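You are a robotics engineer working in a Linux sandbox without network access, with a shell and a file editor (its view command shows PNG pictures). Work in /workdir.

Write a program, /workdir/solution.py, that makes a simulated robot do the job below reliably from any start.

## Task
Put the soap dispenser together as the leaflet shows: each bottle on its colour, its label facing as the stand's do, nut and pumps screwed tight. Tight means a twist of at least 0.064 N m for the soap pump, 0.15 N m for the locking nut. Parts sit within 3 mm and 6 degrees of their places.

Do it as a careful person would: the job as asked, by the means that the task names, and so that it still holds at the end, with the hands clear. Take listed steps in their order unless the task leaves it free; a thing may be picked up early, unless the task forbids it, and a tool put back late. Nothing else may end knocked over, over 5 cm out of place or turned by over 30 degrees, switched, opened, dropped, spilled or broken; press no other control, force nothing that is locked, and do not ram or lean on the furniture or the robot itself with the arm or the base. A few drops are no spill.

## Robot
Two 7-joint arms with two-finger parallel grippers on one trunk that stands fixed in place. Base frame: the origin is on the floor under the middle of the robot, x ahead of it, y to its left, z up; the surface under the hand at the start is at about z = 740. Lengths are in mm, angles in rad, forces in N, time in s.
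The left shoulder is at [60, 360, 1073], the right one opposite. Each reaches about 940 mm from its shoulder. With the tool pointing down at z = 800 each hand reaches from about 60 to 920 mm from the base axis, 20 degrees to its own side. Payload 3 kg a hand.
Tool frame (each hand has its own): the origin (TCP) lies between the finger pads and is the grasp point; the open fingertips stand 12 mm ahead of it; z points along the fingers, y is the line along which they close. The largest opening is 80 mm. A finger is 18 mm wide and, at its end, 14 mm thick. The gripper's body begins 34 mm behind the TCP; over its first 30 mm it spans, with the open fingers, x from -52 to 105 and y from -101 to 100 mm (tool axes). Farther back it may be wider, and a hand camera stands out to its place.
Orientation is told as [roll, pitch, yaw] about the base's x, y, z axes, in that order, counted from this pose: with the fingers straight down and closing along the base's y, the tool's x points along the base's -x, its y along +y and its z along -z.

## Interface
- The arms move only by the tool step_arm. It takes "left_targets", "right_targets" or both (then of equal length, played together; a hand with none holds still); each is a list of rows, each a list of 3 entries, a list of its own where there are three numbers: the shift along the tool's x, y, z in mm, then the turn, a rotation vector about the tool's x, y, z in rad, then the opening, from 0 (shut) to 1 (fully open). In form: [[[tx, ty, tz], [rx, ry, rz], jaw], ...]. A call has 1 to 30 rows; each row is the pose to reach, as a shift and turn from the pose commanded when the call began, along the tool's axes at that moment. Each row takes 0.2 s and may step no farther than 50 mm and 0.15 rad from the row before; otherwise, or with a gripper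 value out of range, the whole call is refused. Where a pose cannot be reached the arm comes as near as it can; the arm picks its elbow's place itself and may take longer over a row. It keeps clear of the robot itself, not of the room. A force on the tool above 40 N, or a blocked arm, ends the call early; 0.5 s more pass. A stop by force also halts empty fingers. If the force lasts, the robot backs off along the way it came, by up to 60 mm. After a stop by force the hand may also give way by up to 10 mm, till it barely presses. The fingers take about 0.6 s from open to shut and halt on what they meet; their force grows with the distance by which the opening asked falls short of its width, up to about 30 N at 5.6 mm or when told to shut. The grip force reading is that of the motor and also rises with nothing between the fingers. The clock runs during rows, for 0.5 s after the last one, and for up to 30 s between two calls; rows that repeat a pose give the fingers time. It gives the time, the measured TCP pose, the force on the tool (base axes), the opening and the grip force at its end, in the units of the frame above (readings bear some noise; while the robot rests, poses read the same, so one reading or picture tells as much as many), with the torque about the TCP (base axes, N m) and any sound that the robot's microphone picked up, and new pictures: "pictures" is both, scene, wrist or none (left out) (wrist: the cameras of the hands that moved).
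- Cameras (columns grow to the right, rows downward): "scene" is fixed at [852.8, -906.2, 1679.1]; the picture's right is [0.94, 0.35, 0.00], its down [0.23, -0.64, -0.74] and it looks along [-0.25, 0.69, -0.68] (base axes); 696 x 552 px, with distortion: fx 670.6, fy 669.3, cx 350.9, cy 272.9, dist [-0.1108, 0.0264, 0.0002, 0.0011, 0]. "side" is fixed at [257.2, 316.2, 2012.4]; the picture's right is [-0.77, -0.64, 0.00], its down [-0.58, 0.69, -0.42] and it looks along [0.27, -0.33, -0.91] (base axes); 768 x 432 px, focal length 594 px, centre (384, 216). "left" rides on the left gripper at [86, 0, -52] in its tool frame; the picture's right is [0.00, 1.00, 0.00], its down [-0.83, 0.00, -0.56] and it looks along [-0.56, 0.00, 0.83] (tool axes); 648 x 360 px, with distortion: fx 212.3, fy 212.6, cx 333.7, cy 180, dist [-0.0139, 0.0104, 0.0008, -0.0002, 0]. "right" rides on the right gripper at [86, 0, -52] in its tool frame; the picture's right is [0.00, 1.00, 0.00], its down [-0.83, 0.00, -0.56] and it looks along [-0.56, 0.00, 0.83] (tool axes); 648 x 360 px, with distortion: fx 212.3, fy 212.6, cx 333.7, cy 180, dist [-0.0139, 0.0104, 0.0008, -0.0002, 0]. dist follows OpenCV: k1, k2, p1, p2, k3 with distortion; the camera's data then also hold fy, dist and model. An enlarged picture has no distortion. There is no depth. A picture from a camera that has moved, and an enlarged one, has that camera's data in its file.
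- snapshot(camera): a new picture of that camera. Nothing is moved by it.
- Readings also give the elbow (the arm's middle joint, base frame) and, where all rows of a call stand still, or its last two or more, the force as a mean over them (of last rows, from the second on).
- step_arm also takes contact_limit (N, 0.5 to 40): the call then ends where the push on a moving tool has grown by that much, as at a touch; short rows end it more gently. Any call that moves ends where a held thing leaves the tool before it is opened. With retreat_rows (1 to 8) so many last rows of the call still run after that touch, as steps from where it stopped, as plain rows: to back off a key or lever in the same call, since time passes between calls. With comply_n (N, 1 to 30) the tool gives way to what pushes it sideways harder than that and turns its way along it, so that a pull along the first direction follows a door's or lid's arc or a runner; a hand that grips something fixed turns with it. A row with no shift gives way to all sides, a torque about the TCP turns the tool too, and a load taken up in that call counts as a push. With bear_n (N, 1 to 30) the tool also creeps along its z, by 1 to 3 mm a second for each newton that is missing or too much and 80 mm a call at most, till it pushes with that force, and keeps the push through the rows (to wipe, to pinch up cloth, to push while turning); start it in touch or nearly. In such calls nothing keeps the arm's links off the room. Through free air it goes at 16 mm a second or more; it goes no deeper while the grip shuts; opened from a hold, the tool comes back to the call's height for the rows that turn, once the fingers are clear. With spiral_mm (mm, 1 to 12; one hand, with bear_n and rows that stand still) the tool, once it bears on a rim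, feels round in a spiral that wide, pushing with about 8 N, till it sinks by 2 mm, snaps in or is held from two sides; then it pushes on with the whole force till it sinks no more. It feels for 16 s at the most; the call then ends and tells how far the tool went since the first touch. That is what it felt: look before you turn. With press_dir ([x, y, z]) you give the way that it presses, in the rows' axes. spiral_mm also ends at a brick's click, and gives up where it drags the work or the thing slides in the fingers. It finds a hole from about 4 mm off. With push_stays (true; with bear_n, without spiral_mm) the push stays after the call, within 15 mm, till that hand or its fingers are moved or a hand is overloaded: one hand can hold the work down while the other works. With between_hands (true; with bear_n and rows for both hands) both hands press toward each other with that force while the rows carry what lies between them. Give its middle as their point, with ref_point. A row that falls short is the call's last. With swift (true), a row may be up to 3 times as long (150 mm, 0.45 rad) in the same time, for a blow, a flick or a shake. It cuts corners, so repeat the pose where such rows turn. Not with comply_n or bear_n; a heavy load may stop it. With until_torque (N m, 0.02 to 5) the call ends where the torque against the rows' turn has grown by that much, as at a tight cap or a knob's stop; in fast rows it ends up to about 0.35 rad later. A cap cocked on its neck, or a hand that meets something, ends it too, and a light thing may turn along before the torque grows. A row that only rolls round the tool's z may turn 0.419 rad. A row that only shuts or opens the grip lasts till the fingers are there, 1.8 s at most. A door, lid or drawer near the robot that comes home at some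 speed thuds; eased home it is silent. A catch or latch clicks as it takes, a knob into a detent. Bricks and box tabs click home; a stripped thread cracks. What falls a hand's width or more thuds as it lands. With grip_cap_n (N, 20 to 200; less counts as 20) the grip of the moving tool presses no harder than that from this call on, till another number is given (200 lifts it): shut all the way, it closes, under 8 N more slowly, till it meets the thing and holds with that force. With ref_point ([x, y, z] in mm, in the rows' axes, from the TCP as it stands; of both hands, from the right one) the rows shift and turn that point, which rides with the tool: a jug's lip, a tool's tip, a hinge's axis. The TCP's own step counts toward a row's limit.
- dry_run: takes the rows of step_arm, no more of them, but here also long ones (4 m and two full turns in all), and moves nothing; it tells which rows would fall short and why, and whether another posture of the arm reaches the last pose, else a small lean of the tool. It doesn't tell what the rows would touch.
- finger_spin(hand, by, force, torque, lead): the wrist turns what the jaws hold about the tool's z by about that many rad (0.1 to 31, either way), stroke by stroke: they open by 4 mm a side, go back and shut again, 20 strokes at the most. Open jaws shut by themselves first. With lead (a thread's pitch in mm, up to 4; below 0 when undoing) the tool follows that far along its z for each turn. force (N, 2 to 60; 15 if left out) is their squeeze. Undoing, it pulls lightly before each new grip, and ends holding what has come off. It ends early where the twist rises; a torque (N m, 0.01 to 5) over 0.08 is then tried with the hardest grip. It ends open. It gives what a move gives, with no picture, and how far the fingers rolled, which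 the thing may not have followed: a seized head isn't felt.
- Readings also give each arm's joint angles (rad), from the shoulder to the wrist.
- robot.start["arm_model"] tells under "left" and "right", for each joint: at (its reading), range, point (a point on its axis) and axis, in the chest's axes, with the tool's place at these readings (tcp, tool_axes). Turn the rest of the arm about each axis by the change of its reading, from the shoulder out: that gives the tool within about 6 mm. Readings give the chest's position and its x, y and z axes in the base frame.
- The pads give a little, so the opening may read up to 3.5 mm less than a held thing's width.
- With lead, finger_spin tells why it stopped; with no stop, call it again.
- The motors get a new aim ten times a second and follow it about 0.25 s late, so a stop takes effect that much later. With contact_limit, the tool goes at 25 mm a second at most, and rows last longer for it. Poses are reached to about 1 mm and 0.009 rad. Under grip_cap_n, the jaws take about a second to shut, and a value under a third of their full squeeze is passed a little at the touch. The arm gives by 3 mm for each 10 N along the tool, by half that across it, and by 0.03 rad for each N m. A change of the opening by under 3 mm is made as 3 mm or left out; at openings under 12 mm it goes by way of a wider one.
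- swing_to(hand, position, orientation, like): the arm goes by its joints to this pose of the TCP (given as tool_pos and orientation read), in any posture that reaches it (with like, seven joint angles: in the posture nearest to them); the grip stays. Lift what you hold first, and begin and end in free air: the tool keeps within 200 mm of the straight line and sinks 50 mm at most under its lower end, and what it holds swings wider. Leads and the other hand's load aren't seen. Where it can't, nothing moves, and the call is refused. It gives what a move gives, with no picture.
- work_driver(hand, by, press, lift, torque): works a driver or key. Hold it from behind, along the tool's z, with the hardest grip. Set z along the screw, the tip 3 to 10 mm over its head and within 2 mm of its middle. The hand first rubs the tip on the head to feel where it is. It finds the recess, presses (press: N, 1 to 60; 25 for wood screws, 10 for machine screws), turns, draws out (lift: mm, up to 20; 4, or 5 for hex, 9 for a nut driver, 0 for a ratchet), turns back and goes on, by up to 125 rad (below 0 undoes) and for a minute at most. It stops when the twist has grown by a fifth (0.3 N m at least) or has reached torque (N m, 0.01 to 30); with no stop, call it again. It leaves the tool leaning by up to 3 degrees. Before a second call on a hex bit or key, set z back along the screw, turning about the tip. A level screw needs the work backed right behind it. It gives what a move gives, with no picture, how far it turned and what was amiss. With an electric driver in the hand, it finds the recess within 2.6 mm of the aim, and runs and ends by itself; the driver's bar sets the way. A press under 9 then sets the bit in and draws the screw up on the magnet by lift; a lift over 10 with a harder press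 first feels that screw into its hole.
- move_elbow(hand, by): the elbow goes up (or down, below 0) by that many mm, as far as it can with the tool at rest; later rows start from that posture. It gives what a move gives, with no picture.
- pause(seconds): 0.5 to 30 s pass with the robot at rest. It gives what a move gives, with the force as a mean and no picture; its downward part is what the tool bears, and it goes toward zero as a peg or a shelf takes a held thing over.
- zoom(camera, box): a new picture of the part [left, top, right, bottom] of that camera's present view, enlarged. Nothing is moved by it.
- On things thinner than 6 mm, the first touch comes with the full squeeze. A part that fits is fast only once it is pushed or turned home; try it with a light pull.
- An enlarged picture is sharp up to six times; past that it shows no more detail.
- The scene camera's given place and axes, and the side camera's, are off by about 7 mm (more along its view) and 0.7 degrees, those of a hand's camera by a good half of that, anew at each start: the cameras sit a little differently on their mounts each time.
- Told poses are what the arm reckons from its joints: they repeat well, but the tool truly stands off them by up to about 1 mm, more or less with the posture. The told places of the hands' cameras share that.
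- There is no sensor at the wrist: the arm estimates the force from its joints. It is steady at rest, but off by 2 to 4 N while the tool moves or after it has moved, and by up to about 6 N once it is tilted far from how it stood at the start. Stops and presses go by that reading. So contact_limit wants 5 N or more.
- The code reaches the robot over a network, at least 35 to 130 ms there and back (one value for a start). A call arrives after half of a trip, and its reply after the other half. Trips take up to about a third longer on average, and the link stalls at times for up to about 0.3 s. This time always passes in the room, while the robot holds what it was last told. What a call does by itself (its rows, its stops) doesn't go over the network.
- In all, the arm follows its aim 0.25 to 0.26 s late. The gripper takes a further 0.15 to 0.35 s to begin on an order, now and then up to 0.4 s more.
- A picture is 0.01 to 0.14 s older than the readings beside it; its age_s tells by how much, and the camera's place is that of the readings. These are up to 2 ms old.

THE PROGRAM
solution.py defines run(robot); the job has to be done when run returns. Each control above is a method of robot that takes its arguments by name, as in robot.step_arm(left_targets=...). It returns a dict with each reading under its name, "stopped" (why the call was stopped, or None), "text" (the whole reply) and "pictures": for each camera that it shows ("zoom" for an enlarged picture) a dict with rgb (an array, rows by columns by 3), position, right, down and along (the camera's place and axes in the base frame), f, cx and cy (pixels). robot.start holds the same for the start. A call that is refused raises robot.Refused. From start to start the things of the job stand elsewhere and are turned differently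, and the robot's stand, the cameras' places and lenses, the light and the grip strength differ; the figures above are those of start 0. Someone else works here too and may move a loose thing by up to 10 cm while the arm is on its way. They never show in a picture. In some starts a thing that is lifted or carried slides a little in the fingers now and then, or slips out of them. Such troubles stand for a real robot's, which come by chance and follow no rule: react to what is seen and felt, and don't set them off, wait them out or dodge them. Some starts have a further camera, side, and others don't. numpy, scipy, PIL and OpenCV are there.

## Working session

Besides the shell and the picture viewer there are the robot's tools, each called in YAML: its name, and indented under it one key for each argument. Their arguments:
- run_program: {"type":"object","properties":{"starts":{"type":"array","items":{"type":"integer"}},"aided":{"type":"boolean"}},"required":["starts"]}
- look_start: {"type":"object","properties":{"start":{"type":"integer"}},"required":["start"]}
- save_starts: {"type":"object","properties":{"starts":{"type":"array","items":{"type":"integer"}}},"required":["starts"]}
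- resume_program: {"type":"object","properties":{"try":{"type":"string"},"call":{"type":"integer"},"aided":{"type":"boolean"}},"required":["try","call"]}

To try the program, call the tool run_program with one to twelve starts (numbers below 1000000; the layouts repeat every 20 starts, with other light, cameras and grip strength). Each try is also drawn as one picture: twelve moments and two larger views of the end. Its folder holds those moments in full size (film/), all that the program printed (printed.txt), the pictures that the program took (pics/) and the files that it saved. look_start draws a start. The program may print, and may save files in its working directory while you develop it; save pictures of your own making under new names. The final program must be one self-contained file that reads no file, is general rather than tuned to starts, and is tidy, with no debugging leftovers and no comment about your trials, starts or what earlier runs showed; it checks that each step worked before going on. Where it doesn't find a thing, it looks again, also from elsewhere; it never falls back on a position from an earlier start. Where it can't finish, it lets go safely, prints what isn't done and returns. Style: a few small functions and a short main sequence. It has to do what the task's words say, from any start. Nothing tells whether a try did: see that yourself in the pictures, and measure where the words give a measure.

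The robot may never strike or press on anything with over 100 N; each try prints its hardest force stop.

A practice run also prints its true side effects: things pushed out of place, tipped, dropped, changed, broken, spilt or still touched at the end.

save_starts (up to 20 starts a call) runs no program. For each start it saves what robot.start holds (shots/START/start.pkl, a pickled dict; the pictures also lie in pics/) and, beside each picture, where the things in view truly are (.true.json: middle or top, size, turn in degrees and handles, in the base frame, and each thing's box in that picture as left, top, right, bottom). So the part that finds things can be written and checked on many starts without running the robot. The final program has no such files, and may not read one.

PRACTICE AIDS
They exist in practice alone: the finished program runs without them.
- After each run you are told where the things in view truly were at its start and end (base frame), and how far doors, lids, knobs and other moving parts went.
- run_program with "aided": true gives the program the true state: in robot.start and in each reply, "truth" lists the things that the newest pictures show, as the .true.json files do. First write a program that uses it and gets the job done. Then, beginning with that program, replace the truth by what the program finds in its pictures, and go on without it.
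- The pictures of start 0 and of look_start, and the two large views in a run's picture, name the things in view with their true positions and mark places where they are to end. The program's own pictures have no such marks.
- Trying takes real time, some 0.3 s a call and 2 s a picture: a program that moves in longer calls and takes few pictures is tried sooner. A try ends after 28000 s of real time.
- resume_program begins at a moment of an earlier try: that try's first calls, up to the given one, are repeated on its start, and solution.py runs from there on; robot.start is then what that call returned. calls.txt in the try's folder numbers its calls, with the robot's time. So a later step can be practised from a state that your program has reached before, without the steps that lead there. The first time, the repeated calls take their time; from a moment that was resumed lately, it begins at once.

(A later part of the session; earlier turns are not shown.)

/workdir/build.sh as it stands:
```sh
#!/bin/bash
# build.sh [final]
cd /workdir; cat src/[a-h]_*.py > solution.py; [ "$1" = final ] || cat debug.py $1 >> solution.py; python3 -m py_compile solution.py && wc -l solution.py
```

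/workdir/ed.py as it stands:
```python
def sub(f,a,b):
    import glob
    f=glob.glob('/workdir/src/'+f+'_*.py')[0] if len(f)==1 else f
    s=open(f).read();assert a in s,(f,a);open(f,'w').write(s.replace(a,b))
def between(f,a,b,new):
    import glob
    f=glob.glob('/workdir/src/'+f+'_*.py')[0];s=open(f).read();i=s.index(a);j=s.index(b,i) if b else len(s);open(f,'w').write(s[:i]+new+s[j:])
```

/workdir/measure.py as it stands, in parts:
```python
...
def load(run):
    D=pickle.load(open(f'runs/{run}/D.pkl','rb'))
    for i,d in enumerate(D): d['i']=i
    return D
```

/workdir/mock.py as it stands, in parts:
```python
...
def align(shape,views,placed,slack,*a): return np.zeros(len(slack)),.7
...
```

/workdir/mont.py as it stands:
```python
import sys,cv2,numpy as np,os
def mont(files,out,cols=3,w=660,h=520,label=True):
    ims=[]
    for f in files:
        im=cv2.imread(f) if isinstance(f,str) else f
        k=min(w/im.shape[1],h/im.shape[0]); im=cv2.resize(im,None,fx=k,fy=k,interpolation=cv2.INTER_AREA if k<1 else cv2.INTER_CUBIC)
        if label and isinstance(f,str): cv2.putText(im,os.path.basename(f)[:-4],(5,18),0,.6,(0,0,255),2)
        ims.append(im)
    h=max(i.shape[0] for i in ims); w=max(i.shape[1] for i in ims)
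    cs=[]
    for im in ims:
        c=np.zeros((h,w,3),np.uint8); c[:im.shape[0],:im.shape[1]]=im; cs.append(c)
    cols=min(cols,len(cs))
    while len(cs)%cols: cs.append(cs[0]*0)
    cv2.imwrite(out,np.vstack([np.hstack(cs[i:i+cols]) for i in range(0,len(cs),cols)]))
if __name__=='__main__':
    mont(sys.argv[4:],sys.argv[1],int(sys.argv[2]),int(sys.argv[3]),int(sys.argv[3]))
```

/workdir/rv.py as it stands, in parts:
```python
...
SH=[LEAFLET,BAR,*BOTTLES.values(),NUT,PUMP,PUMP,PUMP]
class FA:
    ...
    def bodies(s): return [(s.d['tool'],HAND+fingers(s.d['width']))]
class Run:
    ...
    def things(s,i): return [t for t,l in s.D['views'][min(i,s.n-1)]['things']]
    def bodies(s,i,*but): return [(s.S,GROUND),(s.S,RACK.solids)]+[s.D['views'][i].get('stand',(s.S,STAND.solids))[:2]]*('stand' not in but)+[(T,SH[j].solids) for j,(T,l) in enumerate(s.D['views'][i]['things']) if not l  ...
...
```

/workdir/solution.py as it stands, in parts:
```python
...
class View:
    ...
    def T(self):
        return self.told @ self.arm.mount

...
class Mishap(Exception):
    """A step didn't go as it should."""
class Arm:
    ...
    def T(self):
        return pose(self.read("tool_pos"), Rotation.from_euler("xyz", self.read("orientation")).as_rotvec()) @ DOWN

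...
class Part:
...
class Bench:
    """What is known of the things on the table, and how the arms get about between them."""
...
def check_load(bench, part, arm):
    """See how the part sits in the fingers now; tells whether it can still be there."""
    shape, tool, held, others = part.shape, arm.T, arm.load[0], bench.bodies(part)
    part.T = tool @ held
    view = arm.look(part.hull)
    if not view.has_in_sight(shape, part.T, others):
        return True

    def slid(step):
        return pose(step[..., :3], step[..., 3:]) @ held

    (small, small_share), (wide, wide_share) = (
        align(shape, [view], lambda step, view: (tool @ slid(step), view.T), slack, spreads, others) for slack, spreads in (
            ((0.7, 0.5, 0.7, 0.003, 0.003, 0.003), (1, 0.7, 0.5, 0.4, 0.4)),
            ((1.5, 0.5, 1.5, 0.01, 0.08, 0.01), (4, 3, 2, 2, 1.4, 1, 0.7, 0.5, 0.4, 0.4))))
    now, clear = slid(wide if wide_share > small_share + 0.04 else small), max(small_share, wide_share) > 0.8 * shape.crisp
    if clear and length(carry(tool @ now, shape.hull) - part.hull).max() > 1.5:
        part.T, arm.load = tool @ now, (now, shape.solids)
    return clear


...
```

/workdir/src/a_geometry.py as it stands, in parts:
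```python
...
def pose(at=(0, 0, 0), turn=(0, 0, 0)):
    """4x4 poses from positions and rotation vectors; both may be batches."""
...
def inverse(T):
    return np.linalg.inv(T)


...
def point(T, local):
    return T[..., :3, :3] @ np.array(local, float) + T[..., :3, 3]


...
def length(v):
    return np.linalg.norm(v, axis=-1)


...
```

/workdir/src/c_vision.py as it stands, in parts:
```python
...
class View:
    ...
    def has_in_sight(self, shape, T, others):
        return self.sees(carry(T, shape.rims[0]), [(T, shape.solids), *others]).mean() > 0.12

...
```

run_program:
  starts: [104,105,106,107,108,109,110,111,112,113]

```text
start 104: the program ran to its end; ended at 1034 s after 738 calls; force stops 0; side effects: none; picture: runs/038_start104/film.png
truly, at the start (base frame, mm): yellow dispenser bottle middle [659.0, 220.0, 811.0], turned 171.0 degrees; blue dispenser bottle middle [657.0, 152.0, 811.0], turned -110.0 degrees; green dispenser bottle middle [748.0, 226.0, 811.0], turned -83.0 degrees; locking bar middle [535.0, -40.0, 758.0], turned -90.0 degrees; soap pump middle [482.0, -263.0, 764.0], turned 99.0 degrees; soap pump middle [696.0, -211.0, 764.0], turned 89.0 degrees; soap pump middle [725.0, -323.0, 754.0], turned 39.0 degrees; locking nut middle [642.0, -323.0, 759.0], turned -112.0 degrees; dispenser work board middle [625.0, -40.0, 784.0], turned -90.0 degrees; dispenser stand middle [655.0, -40.0, 813.0], turned -90.0 degrees
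truly, at the end (base frame, mm): yellow dispenser bottle middle [655.0, 22.0, 821.0], turned -92.0 degrees; blue dispenser bottle middle [654.0, -40.0, 821.0], turned -92.0 degrees; green dispenser bottle middle [654.0, -102.0, 821.0], turned -92.0 degrees; locking bar middle [654.0, -40.0, 857.0], turned -90.0 degrees; soap pump middle [651.0, 22.0, 850.0], turned -91.0 degrees; soap pump middle [651.0, -102.0, 850.0], turned -91.0 degrees; soap pump middle [651.0, -40.0, 850.0], turned -92.0 degrees; locking nut middle [654.0, -158.0, 873.0], turned -99.0 degrees
truly, parts that move: iron heat dial turns from 0 (shut) to 270 (open) degrees: 0 at the start, 0 to 0 on the way, 0 at the end
The dispenser is assembled.

start 105: the program ran to its end; ended at 696 s after 499 calls; force stops 0; side effects: none; picture: runs/038_start105/film.png
truly, at the start (base frame, mm): yellow dispenser bottle middle [670.0, 379.0, 761.0], turned 103.0 degrees; blue dispenser bottle middle [521.0, 288.0, 811.0], turned 83.0 degrees; green dispenser bottle middle [651.0, 294.0, 811.0], turned -17.0 degrees; locking bar middle [513.0, -20.0, 758.0], turned -70.0 degrees; soap pump middle [617.0, -266.0, 764.0], turned -112.0 degrees; soap pump middle [493.0, -247.0, 764.0], turned 157.0 degrees; soap pump middle [787.0, -284.0, 753.0], turned -47.0 degrees; locking nut middle [460.0, -187.0, 748.0], turned -168.0 degrees; dispenser work board middle [625.0, 10.0, 784.0], turned -90.0 degrees; dispenser stand middle [655.0, 10.0, 813.0], turned -90.0 degrees
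truly, at the end (base frame, mm): yellow dispenser bottle middle [655.0, 72.0, 821.0], turned -92.0 degrees; blue dispenser bottle middle [655.0, 10.0, 821.0], turned -92.0 degrees; green dispenser bottle middle [654.0, -52.0, 821.0], turned -92.0 degrees; locking bar middle [655.0, 11.0, 857.0], turned -90.0 degrees; soap pump middle [651.0, -52.0, 850.0], turned -92.0 degrees; soap pump middle [651.0, 72.0, 850.0], turned -92.0 degrees; soap pump middle [651.0, 9.0, 850.0], turned -80.0 degrees; locking nut middle [654.0, -108.0, 873.0], turned 168.0 degrees
The dispenser is assembled.

start 106: the program ran to its end; ended at 700 s after 505 calls; force stops 0; side effects: none; picture: runs/038_start106/film.png
truly, at the start (base frame, mm): yellow dispenser bottle middle [486.0, 229.0, 811.0], turned -170.0 degrees; blue dispenser bottle middle [382.0, 57.0, 761.0], turned 66.0 degrees; green dispenser bottle middle [753.0, 211.0, 811.0], turned -145.0 degrees; locking bar middle [535.0, 10.0, 758.0], turned -90.0 degrees; soap pump middle [724.0, -148.0, 764.0], turned 108.0 degrees; soap pump middle [575.0, -227.0, 812.0], turned -157.0 degrees; soap pump middle [464.0, -258.0, 764.0], turned 127.0 degrees; locking nut middle [464.0, -96.0, 754.0], turned -171.0 degrees; dispenser work board middle [625.0, 10.0, 784.0], turned -90.0 degrees; dispenser stand middle [655.0, 10.0, 813.0], turned -90.0 degrees
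truly, at the end (base frame, mm): yellow dispenser bottle middle [654.0, 72.0, 821.0], turned -92.0 degrees; blue dispenser bottle middle [654.0, 10.0, 821.0], turned -92.0 degrees; green dispenser bottle middle [654.0, -52.0, 821.0], turned -92.0 degrees; locking bar middle [655.0, 10.0, 857.0], turned -90.0 degrees; soap pump middle [651.0, -52.0, 850.0], turned -92.0 degrees; soap pump middle [651.0, 10.0, 850.0], turned -92.0 degrees; soap pump middle [651.0, 71.0, 850.0], turned -82.0 degrees; locking nut middle [654.0, -108.0, 873.0], turned -50.0 degrees
truly, parts that move: iron heat dial turns from 0 (shut) to 270 (open) degrees: 0 at the start, 0 to 0 on the way, 0 at the end
The dispenser is assembled.

start 107: the program ran to its end; ended at 731 s after 520 calls; force stops 0; side effects: none; picture: runs/038_start107/film.png
truly, at the start (base frame, mm): yellow dispenser bottle middle [638.0, 361.0, 811.0], turned 51.0 degrees; blue dispenser bottle middle [815.0, 396.0, 811.0], turned -38.0 degrees; green dispenser bottle middle [526.0, 337.0, 811.0], turned 47.0 degrees; locking bar middle [585.0, 110.0, 758.0], turned -90.0 degrees; soap pump middle [772.0, -81.0, 812.0], turned 166.0 degrees; soap pump middle [489.0, 3.0, 752.0], turned 157.0 degrees; soap pump middle [747.0, -171.0, 764.0], turned -103.0 degrees; locking nut middle [790.0, 13.0, 759.0], turned -172.0 degrees; dispenser stand middle [705.0, 110.0, 813.0], turned -90.0 degrees; dispenser work board middle [675.0, 110.0, 784.0], turned -90.0 degrees
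truly, at the end (base frame, mm): yellow dispenser bottle middle [705.0, 172.0, 821.0], turned -92.0 degrees; blue dispenser bottle middle [705.0, 110.0, 821.0], turned -92.0 degrees; green dispenser bottle middle [704.0, 48.0, 821.0], turned -92.0 degrees; locking bar middle [705.0, 111.0, 857.0], turned -90.0 degrees; soap pump middle [701.0, 172.0, 850.0], turned -93.0 degrees; soap pump middle [701.0, 110.0, 850.0], turned -89.0 degrees; soap pump middle [701.0, 48.0, 850.0], turned -91.0 degrees; locking nut middle [704.0, -8.0, 873.0], turned -136.0 degrees
The dispenser is assembled.

start 108: the program ran to its end; ended at 762 s after 555 calls; force stops 0; side effects: none; picture: runs/038_start108/film.png
truly, at the start (base frame, mm): yellow dispenser bottle middle [561.0, 248.0, 811.0], turned -1.0 degrees; blue dispenser bottle middle [671.0, 241.0, 811.0], turned 94.0 degrees; green dispenser bottle middle [521.0, 180.0, 811.0], turned 112.0 degrees; locking bar middle [506.0, -82.0, 758.0], turned 116.0 degrees; soap pump middle [812.0, -142.0, 754.0], turned 57.0 degrees; soap pump middle [581.0, -328.0, 764.0], turned 110.0 degrees; soap pump middle [629.0, -238.0, 812.0], turned 11.0 degrees; locking nut middle [788.0, -283.0, 748.0], turned 49.0 degrees; dispenser work board middle [625.0, -40.0, 784.0], turned -90.0 degrees; dispenser stand middle [655.0, -40.0, 813.0], turned -90.0 degrees
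truly, at the end (base frame, mm): yellow dispenser bottle middle [655.0, 22.0, 821.0], turned -92.0 degrees; blue dispenser bottle middle [655.0, -40.0, 821.0], turned -92.0 degrees; green dispenser bottle middle [655.0, -102.0, 821.0], turned -92.0 degrees; locking bar middle [654.0, -40.0, 857.0], turned 90.0 degrees; soap pump middle [652.0, -103.0, 850.0], turned -82.0 degrees; soap pump middle [651.0, -40.0, 850.0], turned -90.0 degrees; soap pump middle [651.0, 22.0, 850.0], turned -92.0 degrees; locking nut middle [655.0, -158.0, 873.0], turned -2.0 degrees
truly, parts that move: iron heat dial turns from 0 (shut) to 270 (open) degrees: 0 at the start, 0 to 0 on the way, 0 at the end
The dispenser is assembled.

start 109: the program ran to its end; ended at 951 s after 617 calls; force stops 0; side effects: none; picture: runs/038_start109/film.png
truly, at the start (base frame, mm): yellow dispenser bottle middle [388.0, 152.0, 761.0], turned 104.0 degrees; blue dispenser bottle middle [670.0, 309.0, 811.0], turned 50.0 degrees; green dispenser bottle middle [697.0, 239.0, 811.0], turned -30.0 degrees; locking bar middle [535.0, 60.0, 758.0], turned -90.0 degrees; soap pump middle [657.0, -334.0, 753.0], turned -105.0 degrees; soap pump middle [569.0, -330.0, 753.0], turned -112.0 degrees; soap pump middle [780.0, 121.0, 756.0], turned 7.0 degrees; locking nut middle [464.0, -166.0, 752.0], turned -84.0 degrees; dispenser stand middle [655.0, 60.0, 813.0], turned -90.0 degrees; dispenser work board middle [625.0, 60.0, 784.0], turned -90.0 degrees; soap dispenser leaflet middle [895.0, 60.0, 873.0], turned -90.0 degrees
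truly, at the end (base frame, mm): yellow dispenser bottle middle [655.0, 122.0, 821.0], turned -92.0 degrees; blue dispenser bottle middle [654.0, 60.0, 821.0], turned -92.0 degrees; green dispenser bottle middle [654.0, -2.0, 821.0], turned -93.0 degrees; locking bar middle [655.0, 60.0, 857.0], turned -90.0 degrees; soap pump middle [651.0, 60.0, 850.0], turned -90.0 degrees; soap pump middle [651.0, 122.0, 850.0], turned -93.0 degrees; soap pump middle [651.0, -2.0, 850.0], turned -93.0 degrees; locking nut middle [654.0, -58.0, 873.0], turned -22.0 degrees
truly, parts that move: iron heat dial turns from 0 (shut) to 270 (open) degrees: 0 at the start, 0 to 0 on the way, 0 at the end
The dispenser is assembled.

start 110: the program ran to its end; ended at 754 s after 510 calls; force stops 0; side effects: none; picture: runs/038_start110/film.png
truly, at the start (base frame, mm): yellow dispenser bottle middle [506.0, 333.0, 811.0], turned -121.0 degrees; blue dispenser bottle middle [661.0, 337.0, 811.0], turned -161.0 degrees; green dispenser bottle middle [737.0, 321.0, 811.0], turned -154.0 degrees; locking bar middle [513.0, 106.0, 758.0], turned 75.0 degrees; soap pump middle [764.0, -231.0, 756.0], turned 94.0 degrees; soap pump middle [612.0, -215.0, 764.0], turned -110.0 degrees; soap pump middle [695.0, -197.0, 764.0], turned 77.0 degrees; locking nut middle [464.0, -140.0, 754.0], turned 136.0 degrees; dispenser work board middle [625.0, 60.0, 784.0], turned -90.0 degrees; dispenser stand middle [655.0, 60.0, 813.0], turned -90.0 degrees; soap dispenser leaflet middle [895.0, 60.0, 873.0], turned -90.0 degrees
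truly, at the end (base frame, mm): yellow dispenser bottle middle [655.0, 122.0, 821.0], turned -92.0 degrees; blue dispenser bottle middle [655.0, 60.0, 821.0], turned -92.0 degrees; green dispenser bottle middle [655.0, -2.0, 821.0], turned -92.0 degrees; locking bar middle [656.0, 60.0, 857.0], turned 90.0 degrees; soap pump middle [651.0, -2.0, 850.0], turned -94.0 degrees; soap pump middle [651.0, 121.0, 850.0], turned -80.0 degrees; soap pump middle [651.0, 60.0, 850.0], turned -93.0 degrees; locking nut middle [655.0, -58.0, 873.0], turned 160.0 degrees
truly, parts that move: cream picnic box left side turns from 90 (shut) to 0 (open) degrees: 0 at the start, 0 to 0 on the way, 0 at the end; cream picnic box left front ear turns from 90 (shut) to 0 (open) degrees: -0 at the start, -0 to -0 on the way, -0 at the end; iron heat dial turns from 0 (shut) to 270 (open) degrees: 0 at the start, 0 to 0 on the way, 0 at the end; cream picnic box inner wall turns from 90 (shut) to 0 (open) degrees: 0 at the start, 0 to 0 on the way, 0 at the end
The dispenser is assembled.

start 111: the program ran to its end; ended at 828 s after 612 calls; force stops 0; side effects: none; picture: runs/038_start111/film.png
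truly, at the start (base frame, mm): yellow dispenser bottle middle [592.0, 375.0, 811.0], turned -6.0 degrees; blue dispenser bottle middle [750.0, 497.0, 761.0], turned 139.0 degrees; green dispenser bottle middle [751.0, 237.0, 811.0], turned -96.0 degrees; locking bar middle [505.0, 136.0, 758.0], turned -113.0 degrees; soap pump middle [484.0, -29.0, 764.0], turned 44.0 degrees; soap pump middle [753.0, 59.0, 764.0], turned 163.0 degrees; soap pump middle [757.0, -80.0, 774.0], turned -4.0 degrees; locking nut middle [665.0, -149.0, 759.0], turned -154.0 degrees; dispenser work board middle [625.0, 110.0, 784.0], turned -90.0 degrees; dispenser stand middle [655.0, 110.0, 813.0], turned -90.0 degrees; soap dispenser leaflet middle [904.0, 45.0, 873.0], turned -90.0 degrees
truly, at the end (base frame, mm): yellow dispenser bottle middle [655.0, 172.0, 821.0], turned -92.0 degrees; blue dispenser bottle middle [655.0, 110.0, 821.0], turned -92.0 degrees; green dispenser bottle middle [655.0, 48.0, 821.0], turned -92.0 degrees; locking bar middle [654.0, 111.0, 857.0], turned -90.0 degrees; soap pump middle [651.0, 171.0, 850.0], turned -79.0 degrees; soap pump middle [651.0, 110.0, 850.0], turned -84.0 degrees; soap pump middle [651.0, 48.0, 850.0], turned -85.0 degrees; locking nut middle [655.0, -8.0, 873.0], turned -122.0 degrees
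truly, parts that move: iron heat dial turns from 0 (shut) to 270 (open) degrees: 0 at the start, 0 to 0 on the way, 0 at the end
The dispenser is assembled.

start 112: the program ran to its end; ended at 784 s after 530 calls; force stops 0; side effects: none; picture: runs/038_start112/film.png
truly, at the start (base frame, mm): yellow dispenser bottle middle [534.0, 193.0, 811.0], turned -152.0 degrees; blue dispenser bottle middle [810.0, 17.0, 811.0], turned 99.0 degrees; green dispenser bottle middle [680.0, 235.0, 811.0], turned -169.0 degrees; locking bar middle [585.0, -40.0, 758.0], turned -90.0 degrees; soap pump middle [534.0, -292.0, 764.0], turned 173.0 degrees; soap pump middle [710.0, -228.0, 766.0], turned 104.0 degrees; soap pump middle [637.0, -317.0, 764.0], turned -118.0 degrees; locking nut middle [703.0, -303.0, 759.0], turned -149.0 degrees; dispenser work board middle [675.0, -40.0, 784.0], turned -90.0 degrees; dispenser stand middle [705.0, -40.0, 813.0], turned -90.0 degrees
truly, at the end (base frame, mm): yellow dispenser bottle middle [705.0, 22.0, 821.0], turned -92.0 degrees; blue dispenser bottle middle [705.0, -40.0, 821.0], turned -92.0 degrees; green dispenser bottle middle [704.0, -102.0, 821.0], turned -92.0 degrees; locking bar middle [705.0, -39.0, 857.0], turned -90.0 degrees; soap pump middle [701.0, 22.0, 850.0], turned -91.0 degrees; soap pump middle [701.0, -102.0, 850.0], turned -90.0 degrees; soap pump middle [701.0, -40.0, 850.0], turned -90.0 degrees; locking nut middle [704.0, -158.0, 873.0], turned -149.0 degrees
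The dispenser is assembled.

start 113: the program ran to its end; ended at 626 s after 455 calls; force stops 0; side effects: none; picture: runs/038_start113/film.png
truly, at the start (base frame, mm): yellow dispenser bottle middle [555.0, 425.0, 761.0], turned 65.0 degrees; blue dispenser bottle middle [521.0, 274.0, 811.0], turned 163.0 degrees; green dispenser bottle middle [753.0, 300.0, 811.0], turned 16.0 degrees; locking bar middle [535.0, 60.0, 758.0], turned -90.0 degrees; soap pump middle [874.0, -282.0, 753.0], turned -60.0 degrees; soap pump middle [459.0, 56.0, 752.0], turned -168.0 degrees; soap pump middle [515.0, -271.0, 753.0], turned 68.0 degrees; locking nut middle [459.0, -54.0, 748.0], turned -95.0 degrees; dispenser stand middle [655.0, 60.0, 813.0], turned -90.0 degrees; dispenser work board middle [625.0, 60.0, 784.0], turned -90.0 degrees; soap dispenser leaflet middle [895.0, 60.0, 873.0], turned -90.0 degrees
truly, at the end (base frame, mm): yellow dispenser bottle middle [655.0, 121.0, 821.0], turned -92.0 degrees; blue dispenser bottle middle [654.0, 59.0, 821.0], turned -92.0 degrees; green dispenser bottle middle [654.0, -3.0, 821.0], turned -92.0 degrees; locking bar middle [655.0, 59.0, 857.0], turned -90.0 degrees; soap pump middle [651.0, 59.0, 850.0], turned -82.0 degrees; soap pump middle [650.0, -3.0, 850.0], turned -93.0 degrees; soap pump middle [651.0, 121.0, 850.0], turned -85.0 degrees; locking nut middle [654.0, -59.0, 873.0], turned -131.0 degrees
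truly, parts that move: iron heat dial turns from 0 (shut) to 270 (open) degrees: 0 at the start, 0 to 0 on the way, 0 at the end
The dispenser is assembled.
```

```bash
cd /workdir; ls runs/038_start104 runs/038_start104/film; sed -n '100,106p' runs/038_start104/calls.txt; cat runs/038_start104/pics/$(ls runs/038_start104/pics | grep json | sed -n 100p) | tr -d ' \n' | cut -c1-600
```

```text
runs/038_start104:
calls.txt
film
film.png
pics
printed.txt
solution.py

runs/038_start104/film:
00_0s.png
01_39s.png
02_93s.png
03_116s.png
04_169s.png
05_251s.png
06_348s.png
07_481s.png
08_663s.png
09_778s.png
10_910s.png
11_1034s.png
100 110.6 s swing_to
101 110.7 s zoom
102 110.8 s zoom
103 113.6 s swing_to
104 113.6 s zoom
105 113.7 s zoom
106 116.4 s swing_to
{"position":[854.0,257.3,1120.6],"right":[0.1913,-0.9815,-0.0009],"down":[-0.8095,-0.1582,0.5653],"along":[-0.555,-0.1074,-0.8248],"f":316.6,"cx":324.7,"cy":269.8,"age_s":0.017}
```

View /workdir/runs/038_start104/film.png

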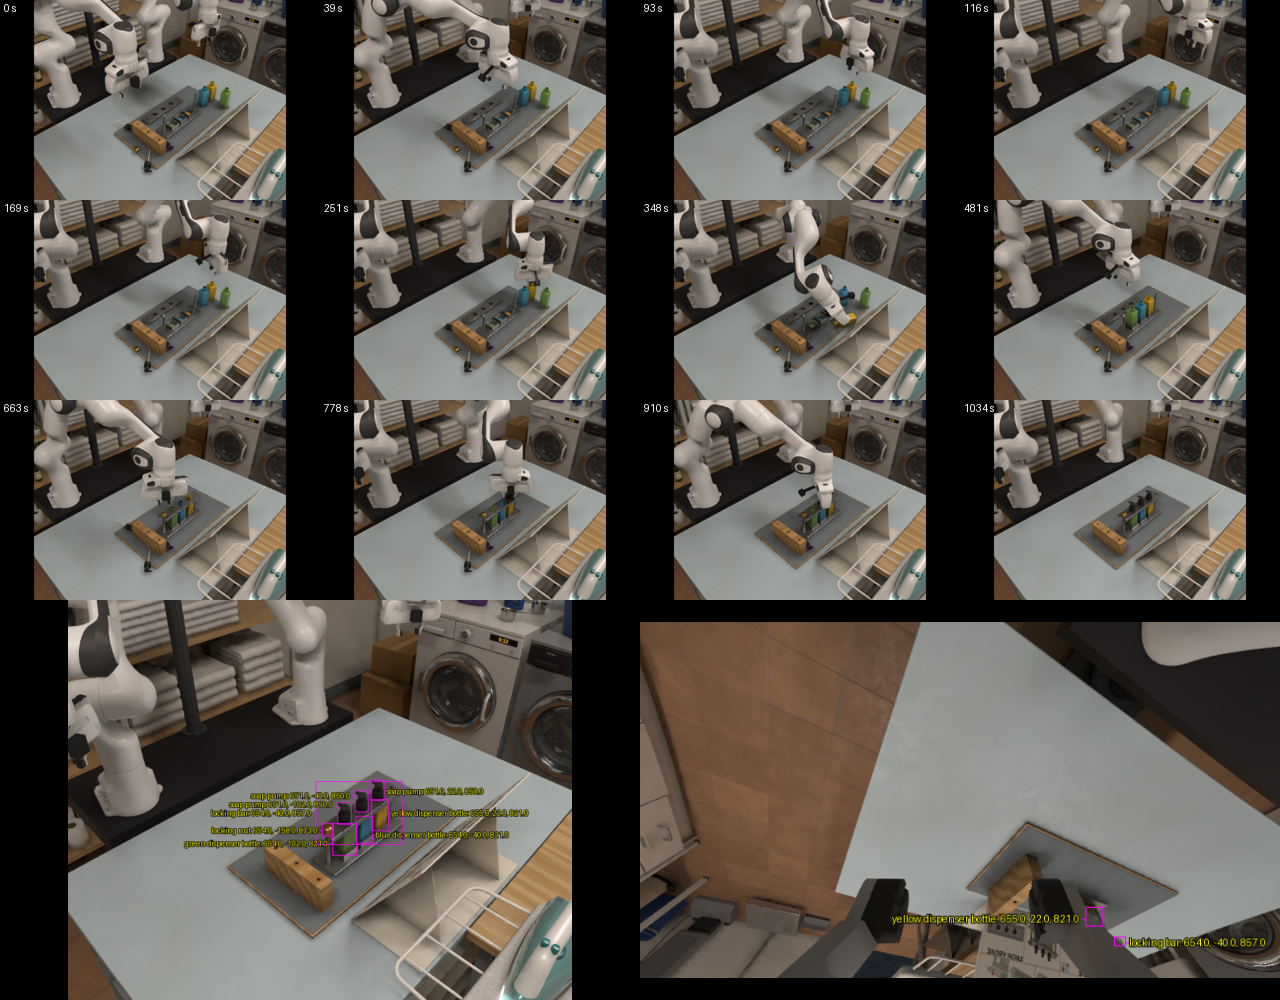

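```bash
cd /workdir && cat > early.py <<'E'

def _stop(s, p): raise Mishap('early end')
Bench.join = _stop
E
./build.sh early.py; for d in runs/038*; do echo -n "$d "; grep -m1 step_arm $d/calls.txt; done
```

```text
1736 solution.py
runs/038_start104 86 88.0 s step_arm
runs/038_start105 68 62.2 s step_arm
runs/038_start106 68 62.5 s step_arm
runs/038_start107 68 60.8 s step_arm
runs/038_start108 68 61.5 s step_arm
runs/038_start109 67 68.5 s step_arm
runs/038_start110 68 65.5 s step_arm
runs/038_start111 86 85.6 s step_arm
runs/038_start112 68 61.6 s step_arm
runs/038_start113 68 58.4 s step_arm
```

run_program:
  starts: [104]
  aided: true

```text
start 104: the program ran to its end; ended at 119 s after 115 calls; force stops 0; side effects: none; picture: runs/039_start104/film.png
truly, at the start (base frame, mm): yellow dispenser bottle middle [659.0, 220.0, 811.0], turned 171.0 degrees; blue dispenser bottle middle [657.0, 152.0, 811.0], turned -110.0 degrees; green dispenser bottle middle [748.0, 226.0, 811.0], turned -83.0 degrees; locking bar middle [535.0, -40.0, 758.0], turned -90.0 degrees; soap pump middle [482.0, -263.0, 764.0], turned 99.0 degrees; soap pump middle [696.0, -211.0, 764.0], turned 89.0 degrees; soap pump middle [725.0, -323.0, 754.0], turned 39.0 degrees; locking nut middle [642.0, -323.0, 759.0], turned -112.0 degrees; dispenser work board middle [625.0, -40.0, 784.0], turned -90.0 degrees; dispenser stand middle [655.0, -40.0, 813.0], turned -90.0 degrees
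truly, at the end (base frame, mm): yellow dispenser bottle middle [655.0, 22.0, 821.0], turned -90.0 degrees; blue dispenser bottle middle [657.0, 152.0, 811.0], turned -110.0 degrees; green dispenser bottle middle [748.0, 226.0, 811.0], turned -84.0 degrees; locking bar middle [535.0, -40.0, 758.0], turned -90.0 degrees; soap pump middle [482.0, -263.0, 764.0], turned 99.0 degrees; soap pump middle [696.0, -211.0, 764.0], turned 89.0 degrees; soap pump middle [725.0, -323.0, 754.0], turned 39.0 degrees; locking nut middle [642.0, -323.0, 759.0], turned -112.0 degrees
Stopped early end. Not fitted: yellow bottle, blue bottle, green bottle, locking bar, locking nut, pump, pump, pump.
t 118.5 calls 115 mishaps 1
```

```bash
cd /workdir && ./build.sh final; md5sum solution.py; grep -v "  \. " runs/039_start104/log.txt | tr -s ' ' | cut -c1-150 | head -40; python3 - <<'E'
import glob
for d in sorted(glob.glob('/workdir/runs/038*')):
    o=''
    for l in open(d+'/calls.txt'):
        w=l.split()
        if float(w[1])>(400 if '104' in d else 130): break
        o+={'swing_to':'S','zoom':'.','step_arm':'-'}.get(w[3],'?')
    print(d[-3:],o[55:])
E
```

```text
1659 solution.py
04c3b768f90f1c30e34479d21765129f  solution.py
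38 calibrate [653.9 -39.7 750.6] tilt0 yaw-0 d[ 3.5 -0.8 0. ] r[-0. 0. 0.6] 0.75 [array([-0.9, 1.8, 1.1]), array([ 0.4, -0.8, 13.7])] 10
38 pads [0.77, -0.57, 0.04] 0.4
38 pads [-0.03, 0.11, -0.24] 0.36
38 calibrate [654. -39.6 750.6] tilt0 yaw-0 d[0.1 0. 0. ] r[-0. 0. -0.] 0.75 [array([-0.1, 1.1, 1.2]), array([ 0.4, -0.7, 13.4])] 10
38 spot leaflet True 0.51 [803.7 -27.4 756.3] tilt30 yaw0 cpu 1.2
38 spot locking bar True 0.53 [546.8 -39.3 766. ] tilt0 yaw-0 cpu 2.1
38 spot yellow bottle True 0.44 [658.3 220. 800.7] tilt0 yaw170 cpu 0.9
38 spot blue bottle True 0.43 [656.2 152.2 800.7] tilt0 yaw-20 cpu 1.1
38 spot green bottle True 0.27 [747.2 225.9 800.7] tilt0 yaw6 cpu 0.8
38 spot locking nut True 0.49 [ 640.1 -322.1 758.7] tilt3 yaw-0 cpu 1.7
38 spot pump True 0.53 [ 736.7 -345.4 755.7] tilt91 yaw-165 cpu 1.2
38 spot pump True 0.5 [ 720.7 -213.6 765.7] tilt91 yaw99 cpu 1.2
38 spot pump True 0.44 [ 507.5 -260.9 765.7] tilt91 yaw-156 cpu 1.3
38 orient [658.3 220. 800.7] tilt0 yaw-100 sure 0.68
38 orient [656.2 152.2 800.7] tilt0 yaw-20 sure 0.84
38 orient [747.2 225.9 800.7] tilt0 yaw6 sure 0.24
38 orient [546.8 -39.3 766. ] tilt0 yaw-0 sure 1.00
38 orient [ 640.1 -322.1 758.7] tilt3 yaw-0 sure 0.94
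38 orient [ 736.7 -345.4 755.7] tilt91 yaw-141 sure 1.00
38 orient [ 720.7 -213.6 765.7] tilt91 yaw-91 sure 1.00
38 orient [ 507.5 -260.9 765.7] tilt91 yaw-80 sure 1.00
38 SEARCH green bottle
77 spot green bottle True 0.39 [747.7 226.4 800.6] tilt0 yaw-173 cpu 1.2
77 orient [747.7 226.4 800.6] tilt0 yaw7 sure 0.63
77 plan yellow bottle fit 1 cpu 0.1 left w42 tilt0>0 off[0. 0. 0. 0. 0. 0.] cost 7.6 to [654.1 22.4 811. ] tilt0 yaw-0
86 refit close_in yellow bottle v [63] share 0.63 [658.6 220.4 800.6] tilt0 yaw-99 d[ 0.3 0.5 -0.1] r[ 0. -0.2 0.9] TRUE [659.0, 220.0, 811.0] y171 t0
88 refit close_in yellow bottle v [63, 64] share 0.64 [658.7 220.5 800.6] tilt0 yaw-99 d[0.1 0. 0. ] r[ 0. -0. 0.] TRUE [659.0, 220.0, 811.0] y171 t0
100 inhand yellow bottle v 65 share 0.52 0.65 [-0.4 -0. 3.3 -0.1 0.9 0.1] UPDATED [654.1 22.3 981.7] tilt1 yaw-0 TRUE [654.0, 22.0, 992.0] y-90 t0
100 refit check_stand stand v [66] share 0.74 [654.5 -39.7 761.6] tilt0 yaw-0 d[ 0.5 -0.1 0. ] r[ 0. 0. -0.] TRUE [655.0, -40.0, 813.0] y-90 t0
103 inhand yellow bottle v 67 share 0.65 0.65 [0.1 0. 0.3 0. 0. 0.2] kept [654.8 22.6 856.5] tilt0 yaw-0 TRUE [655.0, 22.0, 867.0] y-90 t1
103 refit check_stand stand v [68] share 0.72 [654.6 -39.6 761.6] tilt0 yaw-0 d[0.1 0.1 0. ] r[ 0. -0. 0.] TRUE [655.0, -40.0, 813.0] y-90 t0
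112 refit withdraw yellow bottle v [69, 70] share 0.63 [655. 22.5 811.4] tilt0 yaw-1 d[-0.2 -0. 0.3] r[-0.2 -0.1 -0.5] TRUE [655.0, 22.0, 821.0] y-90 
112 orient [655. 22.5 811.4] tilt0 yaw-1 sure 0.72
112 refit check_stand stand v [71] share 0.72 [654.4 -39.7 761.6] tilt0 yaw-0 d[-0.2 -0.1 -0. ] r[-0. 0. 0.] TRUE [655.0, -40.0, 813.0] y-90 t0
114 orient [655. 22.5 811.4] tilt0 yaw-1 sure 0.69
114 INSTALL yellow bottle True
114 MISHAP early end
104 ..S......S..SSS..S..S..S..SS..-S.-.---------S..S..S..S..SS..-S.-.------S---S..S..S..S..SS..-S.-.---------S..S..S..S..SS..-S.-.------S..-..--..----S.-.-----.-.SSS..S..S..S..S..SSS..S..S..S..SS..-S.-.------SS---S..S..S..S..S..-S.-.------SS.-.-----.-.-S.-.------S..-..--
105 ..S......S..-SSS.-.------SS..-..-----.-..S.-S.-.------S..-..----
106 ..S......S..-S.-.------S..-..-----.-..S.-S.-.------SS.-.-----.-.-
107 ..S......S..-SSSS.-.----S..S..-S.-.------S.-.-----.-.-S.-.----
108 ..S......S..-SSS.-.------S..-..-----.-..S.-S.-.------S---S..S..S..S..SS..
109 .S......S..-SSSS.-.------S.-.-----.-.-SSS.-.---
110 ..S......S..-SSS.-.------S..-..-----.-..S.-S.-.------S..-..-
111 ..S......S..SSS..S..S..S..SS..-S.-.------S.-.-----.-.-SSSS.
112 ..S......S..-S.-.------S.-.-----.-.-S.-.------S..-..-----.-..S.-S
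113 ..S......S..-SSS.-.------S..-..-----.-..S.-S.-.------S..-..-----.-..
```

```bash
cd /workdir && cat rv.py | head -40; ls runs | tail -62 | tr '\n' ' '
```

```text
"""replay views of a run"""
import os
os.environ['OPENBLAS_NUM_THREADS']='1'
import time,sys,pickle,glob
from mont import mont
for f in sorted(glob.glob('/workdir/src/[a-h]_*.py')): exec(compile(open(f).read(),f,'exec'))
np.set_printoptions(suppress=True,linewidth=200,precision=2)
SH=[LEAFLET,BAR,*BOTTLES.values(),NUT,PUMP,PUMP,PUMP]
class FA:
    def __init__(s,m,d): s.mount,s.d,s.T=m,d,d["tool"]
    def bodies(s): return [(s.d['tool'],HAND+fingers(s.d['width']))]
class Run:
    def __init__(s,n):
        s.D=pickle.load(open(f'runs/{n}/V.pkl','rb'));s.F=sorted(glob.glob(f'runs/{n}/pics/*_zoom.png'),key=lambda f:int(os.path.basename(f).split('_')[0]));s.S=s.D['stand'];s.n=len(s.D['views'])
    def __getitem__(s,i):
        d=s.D['views'][i];v=View(dict(d,rgb=cv2.imread(s.F[i])[:,:,::-1].copy()),FA(s.D['mounts'][d['hand']],d),d['wide']);v.d=d;return v
    def things(s,i): return [t for t,l in s.D['views'][min(i,s.n-1)]['things']]
    def bodies(s,i,*but): return [(s.S,GROUND),(s.S,RACK.solids)]+[s.D['views'][i].get('stand',(s.S,STAND.solids))[:2]]*('stand' not in but)+[(T,SH[j].solids) for j,(T,l) in enumerate(s.D['views'][i]['things']) if not l and j not in but]
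def draw(v,items=(),about=None,half=80,out=300):
    k=out/max(v.rgb.shape);a=cv2.resize(v.rgb[:,:,::-1],None,fx=k,fy=k,interpolation=cv2.INTER_AREA);o=np.zeros(2)+(k-1)/2
    if about is not None:
        l=point(inverse(v.T),about);u=v.project(l)
        k=out/(2*half*v.f/l[2]);o=out/2-k*u
        a=cv2.warpAffine(v.rgb[:,:,::-1],np.array([[k,0,o[0]],[0,k,o[1]]]),(out,out),flags=cv2.INTER_CUBIC)
    eye=v.T[:3,3]
    for sh,T in items:
        P=carry(T,sh.contour(point(inverse(T),eye))[0]);ok=first_hit(eye,P-eye,[(t,s.solids) for s,t in items]+list(v.hand))>1
        for p in v.project(carry(inverse(v.T),P[ok])):
            if v.shows(p): cv2.circle(a,tuple(np.round((p*k+o)*8).astype(int)),5,(0,0,255),-1,cv2.LINE_AA,3)
    return a
033_start77 033_start78 033_start79 034_start0 034_start10 034_start13 034_start16 034_start17 034_start18 034_start22 034_start3 034_start4 034_start5 034_start6 034_start9 035_start1 035_start11 035_start12 035_start14 035_start15 035_start19 035_start2 035_start22 035_start4 035_start7 035_start8 035_start9 036_start80 036_start81 036_start82 036_start83 036_start84 036_start85 036_start86 036_start87 036_start88 036_start89 036_start90 036_start91 037_start100 037_start101 037_start102 037_start103 037_start92 037_start93 037_start94 037_start95 037_start96 037_start97 037_start98 037_start99 038_start104 038_start105 038_start106 038_start107 038_start108 038_start109 038_start110 038_start111 038_start112 038_start113 039_start104 
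```

```bash
cd /workdir && cat > t45.py <<'E'
from rv import *
import re
def one(n):
    R=Run(n);out=[]
    for l in open(f'runs/{n}/log.txt'):
        m=re.match(r'(\d+) inhand (.*?) v (\d+) ',l)
        if not m: continue
        i=int(m[3]);v=R[i];tool,held=v.d['tool'],v.d['load'];T=tool@held
        j=min(range(1,9),key=lambda j:abs(R.things(i)[j]-T).max() if R.things(i)[j] is not None else 1e9);shape=SH[j];others=R.bodies(i,j)
        if not v.has_in_sight(shape,T,others): continue
        def fitted(sag,slack,spreads):
            start=pose(-sag*tool[2,:3])@held
            step,share=align(shape,[v],lambda s,view:(tool@pose(s[...,:3],s[...,3:])@start,view.T),slack,spreads,others)
            now=pose(step[:3],step[3:])@start
            return share,(point(tool@now,point(inverse(held),0*Z))-tool[:3,3]),np.degrees(length(step[3:])),now
        W=((1.5,.5,1.5,.01,.08,.01),(4,3,2,2,1.4,1,.7,.5,.4,.4))
        out.append((n,int(m[1]),m[2],i,j,[fitted(0,(.7,.5,.7,.003,.003,.003),(1,.7,.5,.4,.4)),*(fitted(s,*W) for s in (0,5,10))]))
    return out
if __name__=='__main__':
    from multiprocessing import Pool
    N=[os.path.basename(d) for d in sorted(glob.glob('runs/03[4-7]*'))]
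    pickle.dump(sum(Pool(2).map(one,N,1),[]),open('inhand.pkl','wb'))
E
time python3 t45.py; cat > t46.py <<'E'
import pickle,numpy as np
np.set_printoptions(suppress=True,precision=0)
D=pickle.load(open('inhand.pkl','rb'));print(len(D))
for n,t,name,i,j,F in D:
    s=[f[0] for f in F];old=0 if s[1]<=s[0]+.04 else 1;new=int(np.argmax(np.array(s)-[0,.04,.07,.07]))
    if old!=new: print(n[1:].replace('_start','/'),t,name.replace('locking ','')[:4],i,np.round(s,2).tolist(),F[old][1].round().astype(int).tolist(),'->',F[new][1].round().astype(int).tolist(),'%.0f'%F[new][2])
E
python3 t46.py
```

```text
multiprocessing.pool.RemoteTraceback: 
"""
Traceback (most recent call last):
  File "/workdir/t45.py", line 8, in one
    i=int(m[3]);v=R[i];tool,held=v.d['tool'],v.d['load'];T=tool@held
                  ~^^^
  File "/workdir/rv.py", line 16, in __getitem__
    d=s.D['views'][i];v=View(dict(d,rgb=cv2.imread(s.F[i])[:,:,::-1].copy()),FA(s.D['mounts'][d['hand']],d),d['wide']);v.d=d;return v
                                                   ~~~^^^
IndexError: list index out of range
"""

The above exception was the direct cause of the following exception:

Traceback (most recent call last):
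  File "/workdir/t45.py", line 22, in <module>
    pickle.dump(sum(Pool(2).map(one,N,1),[]),open('inhand.pkl','wb'))
                    ~~~~~~~~~~~^^^^^^^^^
IndexError: list index out of range

real	0m34.785s
user	1m7.877s
sys	0m0.513s
Traceback (most recent call last):
  File "/workdir/t46.py", line 3, in <module>
    D=pickle.load(open('inhand.pkl','rb'));print(len(D))
                  ~~~~^^^^^^^^^^^^^^^^^^^
FileNotFoundError: [Errno 2] No such file or directory: 'inhand.pkl'
```

```bash
cd /workdir && sed -i 's/        if not m: continue/        if not m or len(R.F)!=R.n: continue/' t45.py; time python3 t45.py 2>&1 | tail -3; python3 t46.py
```

```text
869
35/11 317 gree 109 [0.44, 0.46, 0.54, 0.33] [0, 0, 0] -> [0, 0, -1] 1
35/11 320 gree 110 [0.43, 0.47, 0.53, 0.29] [0, 0, 0] -> [0, 0, -1] 1
35/12 364 blue 122 [0.44, 0.52, 0.69, 0.68] [0, -1, -1] -> [0, 1, -7] 2
35/12 368 blue 124 [0.47, 0.46, 0.63, 0.58] [-1, 0, 0] -> [0, 2, -5] 2
35/14 451 nut 148 [0.19, 0.29, 0.29, 0.33] [1, 1, -2] -> [-1, -2, -9] 5
35/14 454 nut 149 [0.19, 0.29, 0.29, 0.34] [1, 1, -2] -> [-1, -2, -9] 5
35/19 257 blue 105 [0.44, 0.47, 0.68, 0.68] [0, 0, 0] -> [0, -1, -7] 1
35/19 261 blue 107 [0.35, 0.4, 0.67, 0.67] [0, 0, -3] -> [0, -1, -7] 1
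36/91 134 pump 61 [0.19, 0.25, 0.26, 0.31] [0, 0, -2] -> [1, 0, -14] 8
36/91 138 pump 62 [0.22, 0.26, 0.29, 0.31] [0, 1, -2] -> [1, 1, -13] 7
37/101 172 yell 81 [0.49, 0.52, 0.7, 0.7] [0, -1, 0] -> [0, 1, -8] 1
37/101 175 yell 83 [0.45, 0.45, 0.66, 0.66] [0, 0, 0] -> [0, 2, -8] 3
37/101 179 yell 85 [0.42, 0.43, 0.63, 0.63] [0, 0, 0] -> [0, 1, -8] 6
37/101 205 yell 87 [0.49, 0.55, 0.72, 0.72] [0, 1, -1] -> [1, -1, -7] 2
37/101 208 yell 88 [0.56, 0.58, 0.7, 0.7] [0, -1, -1] -> [2, -3, -7] 1
37/101 914 pump 275 [0.53, 0.53, 0.62, 0.46] [0, 0, 0] -> [0, 0, -3] 1
37/94 155 pump 71 [0.38, 0.42, 0.38, 0.47] [0, 1, 0] -> [-5, -3, -8] 13
37/94 389 blue 134 [0.46, 0.49, 0.65, 0.65] [0, 1, 0] -> [0, -1, -8] 1
37/94 392 blue 136 [0.46, 0.46, 0.68, 0.67] [0, -1, -1] -> [0, -2, -7] 1
37/94 396 blue 138 [0.37, 0.43, 0.65, 0.51] [0, -1, -5] -> [0, -3, -7] 0
37/96 300 blue 101 [0.4, 0.48, 0.63, 0.63] [0, 2, -3] -> [0, 1, -8] 2
37/98 948 pump 239 [0.19, 0.3, 0.32, 0.35] [2, 1, -5] -> [2, 1, -13] 13
37/98 951 pump 240 [0.28, 0.29, 0.34, 0.4] [-1, 0, 0] -> [-1, 0, -13] 8
real	0m35.397s
user	1m9.600s
sys	0m0.369s
```

```bash
cd /workdir && python3 - <<'E'
from ed import *
between('h', "    def slid(step):\n", "    if clear and length(", '''    def fitted(sunk, slack=(1.5, 0.5, 1.5, 0.01, 0.08, 0.01), spreads=(4, 3, 2, 2, 1.4, 1, 0.7, 0.5, 0.4, 0.4)):
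        def slid(step):
            return pose(step[..., :3], step[..., 3:]) @ pose(-sunk * tool[2, :3]) @ held

        step, share = align(shape, [view], lambda step, view: (tool @ slid(step), view.T), slack, spreads, others)
        return slid(step), share

    poses, shares = zip(fitted(0, (0.7, 0.5, 0.7, 0.003, 0.003, 0.003), (1, 0.7, 0.5, 0.4, 0.4)), fitted(0), fitted(5))
    now, clear = poses[np.argmax(np.subtract(shares, (0, 0.04, 0.07)))], max(shares) > 0.8 * shape.crisp
''')
E
./build.sh final; sed -n '/^def check_load/,/^def put/p' solution.py; python3 mock.py 1 14 | cut -c1-160
cat > t47.py <<'E'
from rv import *
from types import SimpleNamespace as N
for n,i,j in (('037_start101',81,2),('037_start94',134,3),('037_start92',130,5)):
    R=Run(n);v=R[i];p=Part('x',SH[j],());a=N(T=v.d['tool'],load=(v.d['load'],0),look=lambda h:v);T=a.T@a.load[0]
    print(check_load(N(bodies=lambda p:R.bodies(i,j)),p,a),p.middle-point(T,p.shape.middle))
E
python3 t47.py; rm -rf bak/src_040; cp -r src bak/src_040; cp solution.py bak/final_040.py; md5sum solution.py
```

```text
1660 solution.py
def check_load(bench, part, arm):
    """See how the part sits in the fingers now; tells whether it can still be there."""
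    shape, tool, held, others = part.shape, arm.T, arm.load[0], bench.bodies(part)
    part.T = tool @ held
    view = arm.look(part.hull)
    if not view.has_in_sight(shape, part.T, others):
        return True

    def fitted(sunk, slack=(1.5, 0.5, 1.5, 0.01, 0.08, 0.01), spreads=(4, 3, 2, 2, 1.4, 1, 0.7, 0.5, 0.4, 0.4)):
        def slid(step):
            return pose(step[..., :3], step[..., 3:]) @ pose(-sunk * tool[2, :3]) @ held

        step, share = align(shape, [view], lambda step, view: (tool @ slid(step), view.T), slack, spreads, others)
        return slid(step), share

    poses, shares = zip(fitted(0, (0.7, 0.5, 0.7, 0.003, 0.003, 0.003), (1, 0.7, 0.5, 0.4, 0.4)), fitted(0), fitted(5))
    now, clear = poses[np.argmax(np.subtract(shares, (0, 0.04, 0.07)))], max(shares) > 0.8 * shape.crisp
    if clear and length(carry(tool @ now, shape.hull) - part.hull).max() > 1.5:
        part.T, arm.load = tool @ now, (now, shape.solids)
    return clear


def put(bench, part, arm, goal, q, fitting):
14 ba:r52/0 pu:r13/1 ye:l42/0 bl:l42/0 gr:l42/0 ba:r52/0 nu:r24/0| pu:r41/0 pu:l30/45| pu:r41/30 pu:r30/35| pu:r30/45|  sim708 pics119 cpu9
1 gr:l42/6* ye:l42/0 bl:l42/35 bl:l42/0 gr:l42/45 gr:l42/0 ba:l52/0 nu:l24/2| pu:l30/25| pu:r30/25 pu:r30/45| pu:r41/15 pu:r30/35|  sim745 pics125 cpu13
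True [-0.18 -0.06 -7.44]
True [ 0.09  0.34 -7.82]
True [0. 0. 0.]
6047c764a7f6b88f2d4e9ccfdbf94836  solution.py
```

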